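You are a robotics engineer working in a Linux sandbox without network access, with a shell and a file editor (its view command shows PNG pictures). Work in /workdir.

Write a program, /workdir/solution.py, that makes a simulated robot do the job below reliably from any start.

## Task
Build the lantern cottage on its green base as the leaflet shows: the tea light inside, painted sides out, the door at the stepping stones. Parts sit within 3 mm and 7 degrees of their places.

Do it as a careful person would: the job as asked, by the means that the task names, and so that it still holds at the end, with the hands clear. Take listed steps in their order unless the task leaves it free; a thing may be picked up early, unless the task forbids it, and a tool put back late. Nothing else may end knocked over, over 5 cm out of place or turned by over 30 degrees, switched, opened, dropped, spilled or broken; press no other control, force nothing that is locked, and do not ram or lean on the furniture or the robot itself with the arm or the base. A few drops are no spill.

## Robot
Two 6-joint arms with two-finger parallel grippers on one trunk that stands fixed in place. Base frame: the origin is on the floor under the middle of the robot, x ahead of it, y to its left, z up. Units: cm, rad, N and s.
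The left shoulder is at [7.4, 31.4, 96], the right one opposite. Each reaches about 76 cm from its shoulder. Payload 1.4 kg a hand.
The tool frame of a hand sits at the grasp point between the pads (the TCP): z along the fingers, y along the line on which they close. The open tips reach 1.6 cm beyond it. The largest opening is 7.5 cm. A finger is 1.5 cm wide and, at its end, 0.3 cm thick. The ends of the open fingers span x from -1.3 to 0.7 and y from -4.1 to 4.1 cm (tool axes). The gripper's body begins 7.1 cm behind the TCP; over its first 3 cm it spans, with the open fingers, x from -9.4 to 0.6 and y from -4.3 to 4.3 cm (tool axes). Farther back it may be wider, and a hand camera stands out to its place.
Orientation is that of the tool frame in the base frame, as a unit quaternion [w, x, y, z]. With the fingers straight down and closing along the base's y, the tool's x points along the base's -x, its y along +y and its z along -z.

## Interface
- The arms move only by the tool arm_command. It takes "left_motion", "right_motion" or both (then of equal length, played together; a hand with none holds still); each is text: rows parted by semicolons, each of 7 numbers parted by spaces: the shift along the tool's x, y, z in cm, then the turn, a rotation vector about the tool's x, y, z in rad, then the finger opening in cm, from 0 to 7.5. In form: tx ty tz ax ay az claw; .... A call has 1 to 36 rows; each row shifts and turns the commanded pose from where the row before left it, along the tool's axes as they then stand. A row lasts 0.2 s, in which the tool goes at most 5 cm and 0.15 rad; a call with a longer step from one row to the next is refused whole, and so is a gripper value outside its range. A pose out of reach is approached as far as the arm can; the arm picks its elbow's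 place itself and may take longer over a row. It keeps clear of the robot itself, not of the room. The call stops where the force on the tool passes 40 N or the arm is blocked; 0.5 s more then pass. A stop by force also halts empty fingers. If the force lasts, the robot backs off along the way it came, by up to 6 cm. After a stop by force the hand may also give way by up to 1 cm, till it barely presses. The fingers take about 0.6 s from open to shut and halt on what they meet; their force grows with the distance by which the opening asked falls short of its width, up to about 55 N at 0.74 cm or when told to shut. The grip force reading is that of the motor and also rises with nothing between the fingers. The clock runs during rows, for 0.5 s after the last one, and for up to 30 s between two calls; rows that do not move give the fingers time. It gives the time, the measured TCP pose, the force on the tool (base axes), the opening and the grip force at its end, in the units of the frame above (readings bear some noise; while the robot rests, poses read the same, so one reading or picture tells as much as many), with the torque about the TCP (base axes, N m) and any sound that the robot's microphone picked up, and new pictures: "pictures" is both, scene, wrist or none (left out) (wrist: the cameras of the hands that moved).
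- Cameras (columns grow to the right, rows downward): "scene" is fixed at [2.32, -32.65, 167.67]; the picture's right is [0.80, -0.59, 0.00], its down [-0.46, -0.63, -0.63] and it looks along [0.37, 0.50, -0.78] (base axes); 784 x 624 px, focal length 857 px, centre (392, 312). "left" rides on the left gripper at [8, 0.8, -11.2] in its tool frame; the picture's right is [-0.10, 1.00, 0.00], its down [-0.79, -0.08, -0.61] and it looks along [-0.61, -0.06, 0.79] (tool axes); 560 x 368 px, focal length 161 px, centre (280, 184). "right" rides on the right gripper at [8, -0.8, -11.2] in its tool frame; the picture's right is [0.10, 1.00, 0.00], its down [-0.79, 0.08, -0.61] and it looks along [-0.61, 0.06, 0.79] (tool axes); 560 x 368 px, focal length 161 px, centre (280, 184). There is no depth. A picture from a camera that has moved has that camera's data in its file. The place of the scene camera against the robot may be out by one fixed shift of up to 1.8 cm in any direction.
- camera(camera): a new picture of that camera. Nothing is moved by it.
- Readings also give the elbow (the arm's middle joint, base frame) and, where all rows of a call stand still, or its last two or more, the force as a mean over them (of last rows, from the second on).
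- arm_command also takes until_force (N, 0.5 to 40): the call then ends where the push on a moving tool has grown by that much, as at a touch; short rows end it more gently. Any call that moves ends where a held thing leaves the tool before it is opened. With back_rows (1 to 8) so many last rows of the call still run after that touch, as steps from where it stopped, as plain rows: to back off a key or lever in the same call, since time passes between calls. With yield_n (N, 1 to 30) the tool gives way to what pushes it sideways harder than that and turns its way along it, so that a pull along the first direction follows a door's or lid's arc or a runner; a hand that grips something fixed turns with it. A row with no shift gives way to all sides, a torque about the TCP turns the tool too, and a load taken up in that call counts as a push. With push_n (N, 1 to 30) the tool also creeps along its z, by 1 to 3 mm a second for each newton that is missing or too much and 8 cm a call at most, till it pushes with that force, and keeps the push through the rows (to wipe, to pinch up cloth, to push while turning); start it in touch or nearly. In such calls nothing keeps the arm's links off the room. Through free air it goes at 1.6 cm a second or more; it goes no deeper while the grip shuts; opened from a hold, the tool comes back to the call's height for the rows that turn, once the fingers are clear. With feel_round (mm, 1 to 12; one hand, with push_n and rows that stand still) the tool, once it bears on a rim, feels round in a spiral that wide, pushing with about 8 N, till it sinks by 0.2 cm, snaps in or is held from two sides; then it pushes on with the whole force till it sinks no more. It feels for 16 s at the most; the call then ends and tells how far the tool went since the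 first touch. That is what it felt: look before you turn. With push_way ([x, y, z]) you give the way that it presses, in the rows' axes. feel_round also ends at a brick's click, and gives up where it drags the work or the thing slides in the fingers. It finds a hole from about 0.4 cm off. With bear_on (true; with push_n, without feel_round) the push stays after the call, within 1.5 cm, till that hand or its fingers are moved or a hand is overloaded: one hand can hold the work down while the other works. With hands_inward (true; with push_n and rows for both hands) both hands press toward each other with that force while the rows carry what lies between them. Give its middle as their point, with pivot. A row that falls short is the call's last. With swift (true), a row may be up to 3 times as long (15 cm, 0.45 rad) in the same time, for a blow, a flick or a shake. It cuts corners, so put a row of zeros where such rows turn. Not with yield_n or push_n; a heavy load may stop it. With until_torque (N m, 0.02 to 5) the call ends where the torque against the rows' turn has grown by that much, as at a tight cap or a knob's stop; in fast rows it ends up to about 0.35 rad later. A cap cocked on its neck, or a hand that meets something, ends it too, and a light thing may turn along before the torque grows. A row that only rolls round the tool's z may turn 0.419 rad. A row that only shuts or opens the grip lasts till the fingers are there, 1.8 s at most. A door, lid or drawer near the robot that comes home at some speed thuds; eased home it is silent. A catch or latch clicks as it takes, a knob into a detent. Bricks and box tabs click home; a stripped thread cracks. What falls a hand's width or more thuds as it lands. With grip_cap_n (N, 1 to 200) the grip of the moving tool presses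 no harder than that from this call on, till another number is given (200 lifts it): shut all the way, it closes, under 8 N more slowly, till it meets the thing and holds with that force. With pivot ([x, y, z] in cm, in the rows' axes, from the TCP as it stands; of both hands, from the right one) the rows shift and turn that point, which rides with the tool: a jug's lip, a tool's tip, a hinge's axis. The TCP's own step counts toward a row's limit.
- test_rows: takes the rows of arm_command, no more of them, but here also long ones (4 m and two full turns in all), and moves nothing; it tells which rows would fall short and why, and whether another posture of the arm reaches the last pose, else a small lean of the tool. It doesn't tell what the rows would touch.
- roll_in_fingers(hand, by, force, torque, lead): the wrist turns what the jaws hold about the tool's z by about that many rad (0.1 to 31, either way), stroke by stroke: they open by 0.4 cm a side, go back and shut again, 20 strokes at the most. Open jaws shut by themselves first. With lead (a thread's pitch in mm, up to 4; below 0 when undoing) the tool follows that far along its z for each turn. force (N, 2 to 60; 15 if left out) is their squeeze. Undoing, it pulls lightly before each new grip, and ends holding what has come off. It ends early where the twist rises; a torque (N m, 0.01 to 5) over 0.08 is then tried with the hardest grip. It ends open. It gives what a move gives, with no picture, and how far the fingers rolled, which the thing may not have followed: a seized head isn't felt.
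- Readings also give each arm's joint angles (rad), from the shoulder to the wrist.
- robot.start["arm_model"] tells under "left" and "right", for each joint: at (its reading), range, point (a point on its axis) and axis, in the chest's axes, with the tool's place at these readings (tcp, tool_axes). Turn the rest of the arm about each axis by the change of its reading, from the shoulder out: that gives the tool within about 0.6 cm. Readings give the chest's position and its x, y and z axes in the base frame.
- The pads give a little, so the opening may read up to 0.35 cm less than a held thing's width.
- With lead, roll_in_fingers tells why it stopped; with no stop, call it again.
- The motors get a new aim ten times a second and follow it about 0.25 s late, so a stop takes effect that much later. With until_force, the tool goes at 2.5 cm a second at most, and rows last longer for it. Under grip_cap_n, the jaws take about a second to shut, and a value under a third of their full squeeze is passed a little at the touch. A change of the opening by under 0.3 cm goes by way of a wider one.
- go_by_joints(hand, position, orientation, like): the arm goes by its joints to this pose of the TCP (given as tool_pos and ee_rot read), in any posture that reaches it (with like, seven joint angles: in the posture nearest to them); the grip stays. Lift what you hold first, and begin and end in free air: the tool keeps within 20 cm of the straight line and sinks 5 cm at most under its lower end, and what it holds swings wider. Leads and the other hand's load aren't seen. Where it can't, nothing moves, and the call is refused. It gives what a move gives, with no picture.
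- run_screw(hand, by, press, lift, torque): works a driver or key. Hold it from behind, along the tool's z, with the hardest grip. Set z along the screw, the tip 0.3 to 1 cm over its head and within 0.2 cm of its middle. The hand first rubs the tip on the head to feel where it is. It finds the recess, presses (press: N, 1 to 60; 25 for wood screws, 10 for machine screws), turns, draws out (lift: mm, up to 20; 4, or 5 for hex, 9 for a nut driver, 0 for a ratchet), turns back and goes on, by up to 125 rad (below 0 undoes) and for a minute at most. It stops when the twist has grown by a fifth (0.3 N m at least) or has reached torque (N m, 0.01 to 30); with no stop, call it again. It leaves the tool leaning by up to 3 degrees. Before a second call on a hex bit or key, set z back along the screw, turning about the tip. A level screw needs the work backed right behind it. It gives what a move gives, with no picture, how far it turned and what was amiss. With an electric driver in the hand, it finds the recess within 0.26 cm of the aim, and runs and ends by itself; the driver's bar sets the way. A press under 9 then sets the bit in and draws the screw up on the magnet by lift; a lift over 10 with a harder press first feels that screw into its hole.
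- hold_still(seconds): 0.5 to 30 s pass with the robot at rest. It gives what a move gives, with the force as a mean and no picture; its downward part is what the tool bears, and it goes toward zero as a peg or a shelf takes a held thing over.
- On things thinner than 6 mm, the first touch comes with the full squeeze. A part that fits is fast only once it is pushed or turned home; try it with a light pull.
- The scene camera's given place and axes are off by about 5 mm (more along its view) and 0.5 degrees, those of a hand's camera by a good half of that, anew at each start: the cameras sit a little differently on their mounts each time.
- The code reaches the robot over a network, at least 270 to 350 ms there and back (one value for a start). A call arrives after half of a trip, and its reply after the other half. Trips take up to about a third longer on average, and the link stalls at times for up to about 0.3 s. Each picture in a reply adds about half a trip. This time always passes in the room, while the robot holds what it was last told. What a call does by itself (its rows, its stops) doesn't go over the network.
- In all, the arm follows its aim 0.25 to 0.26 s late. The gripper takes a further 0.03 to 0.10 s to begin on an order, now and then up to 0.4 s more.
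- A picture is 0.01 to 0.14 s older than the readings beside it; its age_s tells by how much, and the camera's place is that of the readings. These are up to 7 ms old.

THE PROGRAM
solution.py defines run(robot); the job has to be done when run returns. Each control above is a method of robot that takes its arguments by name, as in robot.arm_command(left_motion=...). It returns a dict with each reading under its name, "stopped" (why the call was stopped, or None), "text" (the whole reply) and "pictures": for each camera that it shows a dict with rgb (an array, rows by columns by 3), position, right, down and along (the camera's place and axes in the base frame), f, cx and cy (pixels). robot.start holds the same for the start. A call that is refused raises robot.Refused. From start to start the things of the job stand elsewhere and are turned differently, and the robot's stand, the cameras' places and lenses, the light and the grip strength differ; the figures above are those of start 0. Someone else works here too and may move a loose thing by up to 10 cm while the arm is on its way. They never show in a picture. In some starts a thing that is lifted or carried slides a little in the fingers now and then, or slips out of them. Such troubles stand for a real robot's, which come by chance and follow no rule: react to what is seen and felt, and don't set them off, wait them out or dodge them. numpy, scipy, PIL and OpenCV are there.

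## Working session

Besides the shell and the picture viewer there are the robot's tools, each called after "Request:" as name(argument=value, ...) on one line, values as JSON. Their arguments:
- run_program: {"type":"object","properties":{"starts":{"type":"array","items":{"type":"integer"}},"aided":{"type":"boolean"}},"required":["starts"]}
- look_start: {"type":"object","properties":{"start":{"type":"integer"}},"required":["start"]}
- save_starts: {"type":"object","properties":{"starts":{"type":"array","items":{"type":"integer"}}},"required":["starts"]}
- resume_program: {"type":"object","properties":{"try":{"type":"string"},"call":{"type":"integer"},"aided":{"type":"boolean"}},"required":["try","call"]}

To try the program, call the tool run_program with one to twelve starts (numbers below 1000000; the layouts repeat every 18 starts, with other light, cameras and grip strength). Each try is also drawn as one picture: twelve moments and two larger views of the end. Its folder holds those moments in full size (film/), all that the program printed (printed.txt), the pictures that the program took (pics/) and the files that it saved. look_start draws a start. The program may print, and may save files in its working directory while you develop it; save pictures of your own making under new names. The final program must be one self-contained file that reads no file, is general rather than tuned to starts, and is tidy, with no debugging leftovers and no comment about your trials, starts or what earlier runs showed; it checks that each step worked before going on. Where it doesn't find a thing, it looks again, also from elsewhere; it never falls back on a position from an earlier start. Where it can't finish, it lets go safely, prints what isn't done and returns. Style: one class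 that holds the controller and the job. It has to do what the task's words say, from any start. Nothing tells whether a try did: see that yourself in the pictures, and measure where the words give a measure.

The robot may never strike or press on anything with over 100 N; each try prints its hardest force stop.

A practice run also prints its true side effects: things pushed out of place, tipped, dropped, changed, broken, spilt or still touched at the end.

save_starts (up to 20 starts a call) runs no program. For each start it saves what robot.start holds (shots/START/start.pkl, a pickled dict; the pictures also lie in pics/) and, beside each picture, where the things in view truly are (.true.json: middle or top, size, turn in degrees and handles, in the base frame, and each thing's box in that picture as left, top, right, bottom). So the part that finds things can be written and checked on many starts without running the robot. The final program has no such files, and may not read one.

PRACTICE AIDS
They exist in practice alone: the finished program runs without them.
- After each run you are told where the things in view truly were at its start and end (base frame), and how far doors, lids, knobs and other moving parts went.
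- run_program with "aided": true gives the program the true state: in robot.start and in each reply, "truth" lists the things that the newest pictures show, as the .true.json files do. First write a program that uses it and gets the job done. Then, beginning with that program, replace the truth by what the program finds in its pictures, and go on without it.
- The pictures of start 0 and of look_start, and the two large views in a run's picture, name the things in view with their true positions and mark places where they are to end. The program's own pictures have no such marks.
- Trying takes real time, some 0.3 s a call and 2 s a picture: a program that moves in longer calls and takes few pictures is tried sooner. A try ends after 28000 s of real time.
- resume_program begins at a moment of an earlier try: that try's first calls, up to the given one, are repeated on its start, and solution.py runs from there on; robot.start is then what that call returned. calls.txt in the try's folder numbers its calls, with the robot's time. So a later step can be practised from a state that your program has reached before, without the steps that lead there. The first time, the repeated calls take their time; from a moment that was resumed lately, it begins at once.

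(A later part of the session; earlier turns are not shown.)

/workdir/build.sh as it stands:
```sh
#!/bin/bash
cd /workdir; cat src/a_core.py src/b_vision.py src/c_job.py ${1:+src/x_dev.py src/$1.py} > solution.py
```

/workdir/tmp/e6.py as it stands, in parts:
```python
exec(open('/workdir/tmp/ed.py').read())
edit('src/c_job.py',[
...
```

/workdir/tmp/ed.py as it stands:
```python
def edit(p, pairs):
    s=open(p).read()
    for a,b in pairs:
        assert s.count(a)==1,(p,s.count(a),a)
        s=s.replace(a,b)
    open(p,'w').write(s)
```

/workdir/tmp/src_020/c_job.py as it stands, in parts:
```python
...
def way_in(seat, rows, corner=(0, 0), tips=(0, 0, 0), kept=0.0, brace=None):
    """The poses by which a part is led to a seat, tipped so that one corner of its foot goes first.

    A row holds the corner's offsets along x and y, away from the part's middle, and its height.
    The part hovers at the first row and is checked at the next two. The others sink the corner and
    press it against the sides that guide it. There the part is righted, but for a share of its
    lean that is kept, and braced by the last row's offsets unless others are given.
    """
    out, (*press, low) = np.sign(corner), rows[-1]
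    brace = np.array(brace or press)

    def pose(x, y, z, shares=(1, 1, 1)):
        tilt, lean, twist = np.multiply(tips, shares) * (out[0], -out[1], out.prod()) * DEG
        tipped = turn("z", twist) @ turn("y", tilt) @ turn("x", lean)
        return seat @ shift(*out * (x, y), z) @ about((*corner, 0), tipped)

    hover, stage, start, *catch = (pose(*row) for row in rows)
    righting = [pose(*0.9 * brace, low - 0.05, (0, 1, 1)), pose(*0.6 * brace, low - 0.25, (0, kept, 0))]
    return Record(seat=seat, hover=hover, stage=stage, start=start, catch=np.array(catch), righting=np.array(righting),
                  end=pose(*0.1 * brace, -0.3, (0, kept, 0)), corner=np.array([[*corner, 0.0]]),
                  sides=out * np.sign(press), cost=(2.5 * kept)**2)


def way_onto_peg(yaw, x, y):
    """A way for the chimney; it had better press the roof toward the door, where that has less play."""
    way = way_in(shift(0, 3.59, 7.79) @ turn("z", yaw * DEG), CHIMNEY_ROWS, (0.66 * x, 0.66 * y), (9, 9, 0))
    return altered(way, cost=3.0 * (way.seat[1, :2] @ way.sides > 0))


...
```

```bash
cd /workdir && cat tmp/dg.py | head -60; for r in 017 018 019 020; do python3 tmp/dg.py "door gable" $r | tail -4; done; cat src/x_dev.py | head -120; cat src/e5.py
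```

```text
import re,glob,sys
key=sys.argv[1]; rows=[]
for d in sorted(glob.glob('/workdir/runs/%s_*'%sys.argv[2])):
    txt=open(d+'/dev.txt').read()
    for m in re.finditer(r'PLACE (%s) (\w+) way (\d+).*?RESULT'%key,txt,re.S):
        L=m[0].split('\n'); rel=[re.search(r'rel \[([^\]]*)\]',l) for l in L]
        i=next((i for i,l in enumerate(L) if 'caught' in l),None)
        if i is None: continue
        before=[r for r in rel[:i] if r][-1][1].split(); ok='caught True' in L[i]
        after=[r for r in rel[i:] if r]; res='x' if not ok else 'ok' if 'sunk True' in m[0] else 'HIGH'
        rows.append((float(before[1]),d[-11:].replace('start',''),m[2][0],m[3],before[:3],after[0][1].split()[:4] if after and ok else '',res))
from collections import Counter
print(Counter(r[-1] for r in rows))
for r in sorted(rows):
    if r[-1]!='ok' or len(sys.argv)>3: print(r[1],r[2],r[3],' '.join(r[4]),'>',' '.join(r[5]),r[6])
print('ok y:',' '.join('%.2f'%r[0] for r in sorted(rows) if r[-1]=='ok'))
Counter({'ok': 12})
ok y: -0.01 0.03 0.04 0.07 0.07 0.11 0.11 0.11 0.12 0.15 0.16 0.22
Counter({'ok': 11})
ok y: -0.01 0.00 0.08 0.08 0.12 0.13 0.13 0.14 0.14 0.17 0.31
019_59 r 0 -0.07 0.14 0.51 > 0.06 -0.46 0.79 -0.80 HIGH
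019_59 r 0 -0.07 0.15 0.48 > 0.11 -0.32 0.79 -1.02 HIGH
019_59 r 1 -0.07 0.19 0.49 > 0.17 -0.26 0.76 3.86 HIGH
ok y: -0.02 0.02 0.03 0.06 0.10 0.11 0.12 0.13 0.14 0.18 0.19
020_70 l 0 0.02 0.26 0.47 > 0.10 -0.23 0.71 0.13 HIGH
020_69 l 2 0.32 0.29 0.48 > 0.26 -0.63 0.47 -0.82 HIGH
020_69 l 0 0.50 0.30 0.62 >  x
ok y: 0.03 0.05 0.06 0.06 0.09 0.10 0.11 0.12 0.13 0.13 0.17


# ================================================================ development harness
import pickle, time, os, traceback, copy, sys
np.set_printoptions(precision=2, suppress=True, linewidth=220)
UNITS = np.array([1, 1, 1, 1 / DEG, 1 / DEG, 1 / DEG])


def true_things(tr):
    W = {}
    for t in tr:
        n = t['name'].replace('cottage ', '').replace('electric ', '').replace('slotted ', '')
        if n not in MODELS: continue
        T = shift(*t['centre'][:2], t['foot_top_z'][0]) @ turn('z', t['yaw'] * DEG)
        if n == 'base': T = T @ shift(-1.99, 1.19)
        W.setdefault(n, []).append(T)
    return W


class Tap:
    def __init__(s, robot):
        s.r = robot; s.start = robot.start; s.Refused = robot.Refused; s.log = [('start', {}, robot.start)]; s.truth = robot.start.get('truth')
    def __getattr__(s, name):
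        def call(**kw):
            r = getattr(s.r, name)(**kw); s.log.append((name, kw, r))
            if r.get('truth'): s.truth = r['truth']
            if r.get('stopped'): print('   STOPPED', r['stopped'])
            for line in r['text'].split('\n'):
                if 'sound' in line or 'heard' in line or 'thud' in line or 'reach' in line or 'leant' in line: print('   TEXT', line)
            return r
        return call


def draw(view, k=2):
    a = cv2.resize(view.image.astype(np.uint8), None, fx=k, fy=k, interpolation=cv2.INTER_CUBIC)
    m = edge_marks(view, [b.name for b in view.bodies[2:]], 2.5)
    if m is None: return a[:, :, ::-1]
    edge_errors(view, match_edges(view, m, 2.5), {}, .6)
    for u, h in zip(m.pixel, m.hit / m.weight):
        cv2.circle(a, tuple(np.round(((u + .5) * k - .5) * 16).astype(int).tolist()), 12, (0, 255, 255) if h > .5 else (255, 0, 0), -1, cv2.LINE_AA, 4)
    return a[:, :, ::-1]


def six(v): return '[' + ' '.join('%.2f' % x for x in v * UNITS) + ']'


def truth_of(tr, item):
    key = item.name.split()[-1] if 'wall' in item.name or 'stand' in item.name else item.name
    c = [t for t in tr or [] if key in t['name'] and 'foot_top_z' in t]
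    return min(c, key=lambda t: size(np.array(t['centre']) - where(item)[:3, 3])) if c else None


def mid(item):
    P = carry(where(item), item.shape.points); return (P.min(0) + P.max(0)) / 2


class Dev(CottageBuilder):
    n = 0; current = None; save = True; stats = {}; snaps = []; repeats = 1
    def examine(s, views, wanted=None, crowded=False):
        memo = {id(x): x for x in [*MODELS.values(), *KINDS.values(), *WALL_KINDS, s.reply] + [v.image for v in views]}
        if len(views) == 1:
            v = views[0]; st = {k: getattr(s, k) for k in ('things', 'tools', 'cameras', 'grips', 'errors', 'table', 'mounts', 'opening', 'margin', 'future')}
            s.snaps.append((s.n + 1, len(s.robot.log) - 1, copy.deepcopy((st, altered(v, image=None), wanted, crowded), memo)))
        t = time.process_time(); seen = super().examine(views, wanted, crowded)
        for v in views:
            s.n += 1
            if s.save: cv2.imwrite('look%03d.jpg' % s.n, draw(v))
        h = v.tool.name; ld = s.load(h); extra = ''
        if ld:
            extra = ' grip ' + six(between(np.eye(4), ld.parent.pose))
            T, B = truth_of(s.robot.truth, ld), truth_of(s.robot.truth, s.things['base'])
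            if T and B:
                e = mid(ld) - T['centre'] - (carry(where(s.things['base']), np.array([[1.99, -1.19, 0]]))[0] - (*B['centre'][:2], 74))
                P = carry(where(ld), ld.shape.points)[:, 2]
                extra += ' err [%.2f %.2f %.2f %.2f]' % (*e @ v.tool.pose[:3, :3], np.ptp(P) - np.ptp(T['foot_top_z']))
            if s.current and s.current[0] is ld:
                w = s.current[1].way; R = inverse((where(w.carrier) if w.carrier else np.eye(4)) @ w.seat) @ where(ld); c = (carry(R, w.corner) - w.corner)[0]
                c[:2] *= np.where(w.sides, w.sides, 1)
                extra += ' rel ' + six(np.r_[c, between(np.eye(4), R)[3:]])
        if h in s.aims: extra += ' lag ' + six(offset(v.tool.reading, s.aims[h]))
        print('  look', s.n, 'c%d' % (len(s.robot.log) - 1), 't%d' % s.reply['time_s'], 'surp', six(offset(v.tool.prior, v.tool.pose)) + extra,
              ', '.join('%s %d %.2f' % (k, x.length, x.share) for k, x in seen.items() if x.length > 10 and (x.share < .65 or (ld and k == ld.name) or len(views) > 1)),
              'LOST' * any(i.lost for i in s.things.values()), *[i.name for i in s.things.values() if i.lost], '%.1fs' % (time.process_time() - t))
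        return seen
    def check_grip(s, part, views):
        g = part.parent; old = g.prior; fresh = g.cov[0, 0] > IN_FINGERS[0, 0] * 2; super().check_grip(part, views); d = between(old, g.prior)
        if size(d) > 1e-6: print('   fresh' if fresh else '   SLID', six(d))
        if size(d) > 1e-6 and not fresh: s.stat(part, '~')
    def stat(s, part, what): s.stats.setdefault(''.join(w[0] for w in part.name.split()).upper(), []).append(what)
    def find(s, item, views, *a, **k):
        old = where(item); best = super().find(item, views, *a, **k)
        print('   find', item.name, a, k, 'none' if not best else 'merit %d at %s moved %s' % (best.merit, where(item)[:3, 3], six(offset(old, where(item)))))
        return best
    def follow(s, item, views):
        was = item.placed; ok = super().follow(item, views)
        if was != item.placed: print('   PLACED', item.name, item.placed, 'lost' * item.lost, six(between(item.kind.ways[0].seat, item.pose))); s.stat(item, '+' if item.placed else 'UNSEATED')
        return ok
    def plan(s, part):
        t = time.process_time(); p = super().plan(part)
        print(' plan', part.name, p.hand, '%.1f' % p.cost, 'way', p.way.index, 'give', between(np.eye(4), p.give)[3:] / DEG, 'grasp', p.grasp[:3, 3], p.grasp[:3, 2], '%.1fs' % (time.process_time() - t))
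        return p
    def tr(s, part):
        t = truth_of(s.robot.truth, part)
        if t: print('   TRUTH', (t['centre'], t.get('yaw'), t.get('tilt'), t.get('foot_top_z')))
    def pick(s, part, plan):
        print('PICK', part.name, plan.hand, 'c%d' % (len(s.robot.log) - 1)); s.current = None
        super().pick(part, plan); print('   width', s.reply[plan.hand + '_gripper_width'])
    def place(s, part, plan):
        print('PLACE', part.name, plan.hand, 'way', plan.way.index, 'c%d' % (len(s.robot.log) - 1)); s.current = part, plan
        super().place(part, plan)
        print('RESULT', part.name, 'held' if s.load(plan.hand) else ('seated' if part.placed else 'table' if not plan.way.carrier else 'NOT SEATED')); s.tr(part)
        if not plan.way.carrier: s.stat(part, 'T')
    def lead_in(s, hand, part, way):
        s.n0 = s.n; ok = super().lead_in(hand, part, way); print('   caught', ok, 'looks', s.n - s.n0)
        if not ok: s.stat(part, 'x')
        return ok
    def seat_of(s, part):
        ok = super().seat_of(part)
        if sys._getframe(1).f_code.co_name != 'settle': return ok
        print('   sunk', bool(ok)); s.tr(part); s.stat(part, 'ok' if ok else 'high'); part.oks = getattr(part, 'oks', 0) + bool(ok)

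run = dev_run
```

```bash
cd /workdir && cat > tmp/e1.py <<'EOF'
exec(open('/workdir/tmp/ed.py').read())
edit('/workdir/src/c_job.py',[
("""    press it against the sides that guide it. There the part is righted, but for a share of its
    lean that is kept, and braced by the last row's offsets unless others are given.
""","""    press it against the sides that guide it. There the part is levelled, and then righted but for
    a share of its lean that is kept, braced by the last row's offsets unless others are given.
"""),
("""    brace = np.array(brace or press)
""","""    press, brace = np.array([press, brace or press])
"""),
("""    righting = [pose(*0.9 * brace, low - 0.05, (0, 1, 1)), pose(*0.6 * brace, low - 0.25, (0, kept, 0))]
""","""    righting = [pose(*0.9 * press, low - 0.05, (0, 1, 1)), pose(*0.9 * brace, low - 0.12, (0, 1, 1)),
                pose(*0.6 * brace, low - 0.25, (0, kept, 0))]
"""),
("cost=3.0 * (way.seat[1, :2] @ way.sides > 0)","cost=8.0 * (way.seat[1, :2] @ way.sides > 0)"),
])
EOF
python3 tmp/e1.py; grep -n "door gable" runs/020_start69/dev.txt | cut -c1-170 | sed -n 1,40p
```

```text
7:   find door gable's stand () {} merit 193 at [53.68 10.66 74.03] moved [53.68 10.66 0.03 -0.10 -0.15 -89.08]
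11:  look 4 c10 t22 surp [0.08 0.09 0.28 1.85 -1.14 0.98] lag [0.05 0.02 -0.01 -0.04 0.14 -0.26] base 1374 0.83, leaflet 289 0.86, window gable's stand 439 0.82, window g
101: plan door gable left 8.7 way None give [5. 0. 0.] grasp [0.  0.  7.2] [ 0.5   0.   -0.87] 0.9s
102:PICK door gable left c105
107:  look 49 c114 t253 surp [0.08 0.00 -0.11 0.11 0.19 0.07] grip [-0.15 -0.01 -0.17 -0.50 0.37 0.23] err [0.10 -0.09 0.04 -0.11] lag [0.30 -0.19 0.68 -0.30 -1.03 -0.00]
109: plan door gable left 12.2 way None give [0. 0. 0.] grasp [-0.04  0.01  6.97] [ 0.51 -0.01 -0.86] 0.6s
110:PLACE door gable left way None c114
111:  look 50 c117 t267 surp [0.04 -0.07 0.16 -0.71 -0.58 0.17] grip [-0.13 -0.02 -0.18 -0.31 0.30 0.02] err [-0.29 0.10 0.21 -0.14] rel [-0.23 -0.00 4.21 -0.61 1.07 0.24
112:  look 51 c119 t269 surp [0.04 -0.06 -0.02 -0.01 -0.22 0.24] grip [-0.13 -0.02 -0.18 -0.27 0.34 -0.01] err [-0.13 0.05 0.06 -0.08] rel [-0.26 -0.30 1.44 -0.75 0.44 0.
113:  look 52 c121 t272 surp [-0.01 -0.04 -0.04 0.02 -0.12 0.04] grip [-0.14 -0.02 -0.18 -0.21 0.38 -0.03] err [-0.20 0.06 0.23 -0.12] rel [0.05 -0.09 0.52 -0.10 -0.11 -0
114:  look 53 c123 t274 surp [0.02 -0.02 0.03 -0.02 0.00 0.07] grip [-0.14 -0.02 -0.18 -0.24 0.27 -0.03] err [-0.19 0.07 0.17 -0.03] rel [0.01 -0.07 -0.04 -0.10 -0.00 0.0
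116:RESULT door gable table
118: plan door gable left 1.7 way 2 give [0. 0. 0.] grasp [0.  0.  7.2] [-0.87  0.   -0.5 ] 0.1s
119:PICK door gable left c126
120:   find door gable (13,) {} merit 14 at [50.11 28.   73.91] moved [0.08 -0.84 -0.09 -0.15 0.14 0.80]
122:  look 55 c129 t292 surp [-0.06 -0.15 -0.19 -0.37 -0.27 -0.06] lag [-0.12 -0.10 0.14 -0.02 0.31 0.07] door gable 119 0.59  2.8s
123:   find door gable (13,) {} none
124:  look 56 c131 t299 surp [0.06 -0.01 0.05 -0.03 -0.14 0.05] lag [0.07 0.11 0.17 0.15 -0.18 0.22] leaflet 96 0.63, door gable's stand 92 0.56 LOST door gable 1.4s
125:  look 57 c133 t303 surp [0.02 0.06 -0.03 -0.04 0.08 0.07] lag [-0.09 0.08 0.01 0.04 0.20 0.07] leaflet 88 0.63, door gable's stand 93 0.53 LOST door gable 0.3s
127:  look 58 c136 t307 surp [0.02 -0.03 -0.05 -0.00 0.04 -0.03] grip [0.30 -0.03 0.09 -0.23 0.21 -0.14] err [0.13 -0.18 0.49 0.01] lag [0.20 0.03 0.30 0.17 -1.01 0.06] d
129: plan door gable left 0.0 way 2 give [0. 0. 0.] grasp [-0.07 -0.03  7.51] [-0.87  0.   -0.5 ] 0.0s
130:PLACE door gable left way 2 c136
131:  look 59 c138 t314 surp [0.28 0.03 -0.29 0.08 -0.25 0.04] grip [0.30 -0.03 0.09 -0.13 0.36 -0.24] err [0.17 -0.04 0.70 -0.20] rel [-0.82 -2.00 3.47 9.84 2.44 -0.93] 
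132:  look 60 c140 t318 surp [0.03 -0.02 -0.06 -0.11 0.36 -0.02] grip [0.30 -0.03 0.09 -0.17 0.34 -0.25] err [0.15 0.07 0.78 -0.37] rel [-0.67 -1.01 1.53 10.77 3.12 -0.23
133:  look 61 c142 t320 surp [0.01 0.00 0.01 -0.03 0.05 0.01] grip [0.31 -0.03 0.09 -0.17 0.26 -0.28] err [0.17 0.01 0.79 -0.27] rel [-0.47 -0.48 1.22 10.60 3.03 -0.36] l
134:  look 62 c144 t325 surp [-0.06 -0.09 0.03 0.34 -0.37 -0.20] grip [0.30 -0.03 0.09 -0.16 0.20 -0.31] err [0.17 0.00 0.83 -0.33] rel [0.16 0.25 0.48 9.03 3.46 -0.67] l
136:  look 63 c147 t331 surp [0.11 0.12 0.10 -0.01 0.01 0.15] grip [0.29 -0.04 0.09 -0.18 0.29 -0.33] err [0.11 0.02 0.72 -0.16] rel [0.23 -0.60 0.49 -0.99 0.63 0.08] lag
139:  look 64 c150 t336 surp [-0.10 -0.07 -0.06 -0.04 0.12 -0.17] grip [0.30 -0.04 0.09 -0.18 0.29 -0.35] err [0.14 -0.07 0.66 -0.15] rel [0.19 -0.61 3.98 -0.89 0.90 -0.0
140:RESULT door gable held
142: plan door gable left 0.2 way 0 give [0. 0. 0.] grasp [-0.07 -0.04  7.51] [-0.87  0.   -0.5 ] 0.0s
143:PLACE door gable left way 0 c150
144:  look 65 c152 t341 surp [-0.03 0.01 0.04 0.00 -0.15 -0.04] grip [0.30 -0.04 0.09 -0.15 0.33 -0.41] err [0.35 -0.19 0.56 -0.33] rel [-0.68 -1.66 4.23 9.39 -3.57 -0.32
145:  look 66 c154 t345 surp [0.08 0.03 -0.05 0.12 0.08 0.14] grip [0.30 -0.04 0.09 -0.19 0.27 -0.39] err [0.30 -0.09 0.59 -0.34] rel [-0.70 -1.34 2.15 9.76 -3.42 0.01] l
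146:  look 67 c156 t349 surp [0.03 0.04 -0.03 -0.19 0.11 -0.02] grip [0.31 -0.05 0.09 -0.27 0.31 -0.34] err [0.28 -0.04 0.59 -0.24] rel [-0.69 -0.65 1.06 10.14 -3.47 0.25
147:  look 68 c158 t354 surp [0.00 0.02 0.06 -0.01 -0.12 0.03] grip [0.31 -0.05 0.09 -0.28 0.24 -0.32] err [0.34 -0.04 0.58 -0.25] rel [0.50 0.30 0.62 9.74 -3.22 0.30] la
149:  look 69 c161 t358 surp [-0.09 -0.05 -0.02 -0.09 -0.08 -0.14] grip [0.30 -0.05 0.09 -0.29 0.19 -0.32] err [0.25 -0.09 0.56 -0.28] rel [0.44 0.29 4.33 9.68 -2.80 0.72
150:RESULT door gable held
152: plan door gable left 0.7 way 2 give [0. 0. 0.] grasp [-0.07 -0.04  7.51] [-0.87  0.01 -0.5 ] 0.0s
153:PLACE door gable left way 2 c161
154:  look 70 c163 t364 surp [-0.01 -0.04 0.04 0.00 -0.02 0.01] grip [0.30 -0.05 0.10 -0.23 0.17 -0.38] err [0.23 -0.14 0.74 -0.34] rel [-0.80 -1.41 4.10 10.06 3.45 -0.63
```

```bash
cd /workdir && cat tmp/snap.py; cat tmp/lean.py; cat tmp/v.py; grep -l "slipped out" runs/0{1,2}*/dev.txt | while read f; do echo $f $(grep "slipped out" $f); done
```

```text
"""load(RUN, LOOK=-1) -> builder with the state before that look"""
import sys,pickle,types,numpy as np
S=types.ModuleType('solution'); sys.modules['solution']=S
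exec(compile(''.join(open(f'/workdir/src/{f}.py').read() for f in ('a_core','b_vision','c_job')),'sol','exec'),S.__dict__)
globals().update({k:v for k,v in vars(S).items() if not k.startswith('__')})
np.set_printoptions(precision=2,suppress=True,linewidth=200)
def kind_of(n): return 'stand' if 'stand' in n else 'wall' if 'wall' in n else n
def load(run,look=-1):
    log=pickle.load(open(f'/workdir/runs/{run}/log.pkl','rb')); snaps,_=pickle.load(open(f'/workdir/runs/{run}/snaps.pkl','rb'))
    class R: start=log[0][2]
    b=CottageBuilder(R); sn=snaps[-1] if look<0 else next(s for s in snaps if s[0]==look)
    vars(b).update(sn[2][0])
    for n,it in b.things.items():
        it.shape=MODELS[kind_of(n)]
        if 'wall' in n: it.kind=WALL_KINDS[int(it.kind.ways[0].seat[0,3]>0)]
        else: it.kind=KINDS[kind_of(n)]
    b.log=log; b.snaps=snaps
    return b
import sys; sys.path.insert(0,'/workdir/tmp')
from snap import *
import time
run=sys.argv[1]
b=load(run); 
looks=[int(x) for x in sys.argv[2:]] or [s[0] for s in b.snaps if s[2][2] is not None]
orig=CottageBuilder.check_turns
def ct(s,part,views,*a):
    old=part.pose; orig(s,part,views,*a)
    if old is not part.pose: print('  look',L,'TURNED',part.name,between(old,part.pose)*[1,1,1,57,57,57],part.placed)
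CottageBuilder.check_turns=ct
snaps=b.snaps; log=b.log
for L in looks:
    sn=next(s for s in snaps if s[0]==L)
    vars(b).update(sn[2][0])
    for n,it in b.things.items():
        it.shape=MODELS[kind_of(n)]
        if 'wall' in n: it.kind=WALL_KINDS[int(it.kind.ways[0].seat[0,3]>0)]
        else: it.kind=KINDS[kind_of(n)]
    st,v,wanted,crowded=sn[2]
    r=log[sn[1]][2]; v.image=r['pictures'][v.tool.name]['rgb'].astype(np.float32)
    t=time.time(); b.examine([v],wanted,crowded)
    if len(sys.argv)>2: print(L,wanted and wanted.name,'%.1fs'%(time.time()-t),[(n,round(np.degrees(np.arccos(min(1,where(i)[2,2]))),1)) for n,i in b.things.items() if i.kind.leans])
print(run,'done',len(looks))
# compact view of dev.txt: v.py RUN FROM TO [fields]   fields: s(urp) g(rip) r(el) l(ag) v(isible) t(ruth) p(lan)
import sys,re
run,a,b=sys.argv[1],int(sys.argv[2]),int(sys.argv[3]); F=sys.argv[4] if len(sys.argv)>4 else 'rt'
n=0
def sh(m,k=1): return '['+' '.join(('%.2f'%float(x)).replace('0.','.',1) if i<3 and abs(float(x))<1 else '%.1f'%float(x) for i,x in enumerate(m.split()))+']'
for l in open(f'/workdir/runs/{run}/dev.txt'):
    l=l.rstrip()
    m=re.match(r'  look (\d+) c(\d+) t(\d+) (.*)',l)
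    if m: n=int(m[1])
    if not a<=n<=b: continue
    l=l.replace("window gable","WG").replace("door gable","DG").replace("first wall","W1").replace("second wall","W2").replace("tea light","TL")
    if m:
        rest=re.match(r'  look (\d+) c(\d+) t(\d+) (.*)',l)[4]; o=f' {n} c{m[2]}'
        for k in ('surp','grip','err','rel','lag'):
            mm=re.search(k+r' \[([^\]]*)\]',rest)
            if mm:
                rest=rest.replace(mm[0],'')
                if k[0] in F: o+=' '+k[0]+sh(mm[1])
        rest=re.sub(r' *[\d.]+s$','',rest).strip()
        if 'v' in F: o+=' '+rest.replace(' 0.',' .')
        elif 'LOST' in rest: o+=' '+rest[rest.index('LOST'):]
        if 'L' not in F and len(o)>12: print(o)
    elif 'TRUTH' in l:
        if 't' in F: print('  T',re.sub(r'[\[\],]','',l[9:]).replace('.0 ',' '))
    elif l.startswith(' plan'):
        if 'p' in F: print(l)
    else: print(l[:170])
runs/011_start0/dev.txt the roof slipped out of the fingers
runs/013_start6/dev.txt Setback: the roof slipped out of the fingers.
runs/014_start16/dev.txt Setback: the roof slipped out of the fingers.
runs/015_start28/dev.txt Setback: the roof slipped out of the fingers.
runs/018_start54/dev.txt Setback: the window gable slipped out of the fingers.
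runs/019_start56/dev.txt Setback: the roof slipped out of the fingers.
runs/020_start75/dev.txt Setback: the first wall slipped out of the fingers.
```

```bash
cd /workdir && for r in 018_start54 020_start75 019_start56 015_start28; do echo == $r; n=$(grep -n "slipped out" runs/$r/dev.txt | head -1 | cut -d: -f1); sed -n "$((n-6)),$((n+4))p" runs/$r/dev.txt | cut -c1-200; done; ls runs/020_start75 | head -20
```

```text
== 018_start54
   fresh [0.97 0.00 1.32 0.00 -0.50 0.00]
  look 22 c58 t159 surp [0.00 0.01 -0.10 -0.02 0.01 0.03] grip [0.74 0.01 1.11 -0.33 -0.53 0.47] err [0.08 0.26 -0.05 0.03] lag [0.21 0.08 0.55 0.53 -0.93 0.24] window gable 87 0.87  1.0s
   width 1.17
 plan window gable right 0.0 way 0 give [0. 0. 0.] grasp [ 0.13 -0.    8.53] [-0.64  0.01 -0.77] 0.0s
PLACE window gable right way 0 c58
   STOPPED stopped in row 9 (right hand): the held thing left the tool; the commanded pose is now the measured one
Setback: the window gable slipped out of the fingers.
   find window gable () {'fallen': True} none
  look 23 c62 t170 surp [-0.01 0.01 -0.05 -0.18 0.04 -0.12] lag [0.06 0.30 0.54 0.44 -1.32 0.01]  LOST window gable 3.5s
   find window gable () {'fallen': True} none
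  look 24 c65 t183 surp [-0.06 -0.01 -0.01 0.07 -0.06 0.06] lag [-0.31 0.11 0.16 -0.31 0.37 -0.12] first wall 53 0.61 LOST window gable 2.6s
== 020_start75
   fresh [0.07 0.00 -0.13 0.00 -0.18 0.00]
  look 70 c162 t340 surp [-0.04 -0.01 -0.00 0.02 -0.02 -0.04] grip [0.03 -0.01 -0.09 -0.45 -0.13 0.38] err [-0.17 -0.04 0.13 -0.04] lag [0.11 -0.27 0.12 -0.51 -0.38 0.04] first wall 75 0.89, tea light
   width 1.16
 plan first wall left 1.9 way 3 give [0. 0. 0.] grasp [-1.28 -0.01  4.86] [-0.76  0.01 -0.64] 0.0s
PLACE first wall left way 3 c162
   STOPPED stopped in row 15 (left hand): the held thing left the tool; the commanded pose is now the measured one
Setback: the first wall slipped out of the fingers.
   find first wall (13,) {} none
   find first wall () {'fallen': True} merit 38 at [41.63 15.51 74.57] moved [4.64 6.56 0.57 -20.28 -89.87 36.40]
  look 71 c166 t351 surp [0.07 0.11 -0.24 0.42 -0.44 0.53] lag [0.14 -0.11 0.37 -0.69 -0.30 -0.23]   4.3s
 plan first wall left 155.4 way None give [-14.   0.   0.] grasp [-1.2  0.   4.9] [-0.17  0.   -0.98] 1.4s
== 019_start56
   fresh [0.00 0.00 0.03 0.00 -0.18 0.00]
  look 70 c164 t339 surp [-0.03 -0.01 -0.01 -0.12 -0.18 0.08] grip [-0.02 0.01 -0.08 0.27 -0.08 -0.06] err [0.33 0.14 -0.01 -0.16] lag [0.38 0.16 0.43 0.62 -0.66 -0.02] roof 398 0.84  1.1s
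   width 1.36
 plan roof left 0.1 way 0 give [0. 0. 0.] grasp [ 0.01 -0.01  7.87] [-0.    0.17 -0.99] 0.0s
PLACE roof left way 0 c164
   STOPPED stopped in row 9 (left hand): the held thing left the tool; the commanded pose is now the measured one
Setback: the roof slipped out of the fingers.
   find roof (13,) {} merit 73 at [39.14 45.89 74.23] moved [2.22 -5.07 0.23 0.50 -0.01 1.08]
  look 71 c168 t349 surp [0.05 -0.11 0.14 -0.18 0.12 -0.27] lag [0.28 -0.03 0.46 0.13 -0.69 -0.03] second wall 23 0.61  1.9s
 plan roof left 0.9 way 2 give [0. 0. 0.] grasp [0.   0.   7.95] [ 0.    0.34 -0.94] 0.2s
PICK roof left c168
== 015_start28
 plan roof left 0.8 way 0 give [0. 0. 0.] grasp [0.   0.   7.95] [-0.   -0.5  -0.87] 0.1s
PICK roof left c190
  look 82 c193 t423 surp [-0.04 0.09 0.06 0.18 -0.05 0.26] lag [-0.06 -0.06 0.01 -0.24 0.03 0.24]   0.5s
  look 83 c195 t426 surp [0.00 -0.04 0.01 -0.02 0.02 -0.09] lag [-0.07 -0.13 -0.09 -0.13 -0.00 -0.21]   0.2s
  look 84 c197 t428 surp [0.00 0.00 -0.00 0.01 -0.02 0.00] lag [-0.05 -0.12 -0.04 -0.09 0.00 -0.04]   0.1s
   STOPPED stopped in row 6 (left hand): the held thing left the tool; the commanded pose is now the measured one
Setback: the roof slipped out of the fingers.
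  look 85 c202 t439 surp [-0.00 0.14 -0.00 -0.08 0.01 0.24] lag [0.11 0.16 -0.10 0.04 0.12 0.12]   0.6s
 plan roof left 0.2 way 0 give [0. 0. 0.] grasp [0.   0.   7.95] [-0.   -0.5  -0.87] 0.1s
PICK roof left c202
  look 86 c204 t446 surp [0.01 -0.03 -0.00 0.01 0.02 -0.03] lag [0.01 -0.21 0.18 -0.09 -0.03 -0.12]   0.5s
calls.txt
dev.txt
film
film.png
log.pkl
look001.jpg
look002.jpg
look003.jpg
look004.jpg
look005.jpg
look006.jpg
look007.jpg
look008.jpg
look009.jpg
look010.jpg
look011.jpg
look012.jpg
look013.jpg
look014.jpg
look015.jpg
```

```bash
cd /workdir && ./build.sh e5 && python3 -c "import ast;ast.parse(open('solution.py').read())" && python3 tmp/p3.py 0 1 2 3 4 5 6 7 8 9 10 11 12 13 14 15 16 17 2>&1 | cut -c1-160 | tail -20
```

```text
   window gable right 5.8 way 7
   SO 1.7 0.8
   first wall right 0.5 way 0
   second wall left 1.6 way 4
   door gable left 0.6 way 0
   roof left 1.4 way 0
   chimney left 0.9 way 6
The cottage is built.
  left  rows 887 13s
layout 17
   tea light left 2.4 way 0
   SO 6.1 0.2
   window gable right 2.3 way 0
   second wall left 0.6 way 0
   first wall left 4.1 way 0
   door gable left 3.8 way 2
   roof left 0.7 way 0
   chimney left 0.7 way 1
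The cottage is built.
  left  rows 891 9s
```

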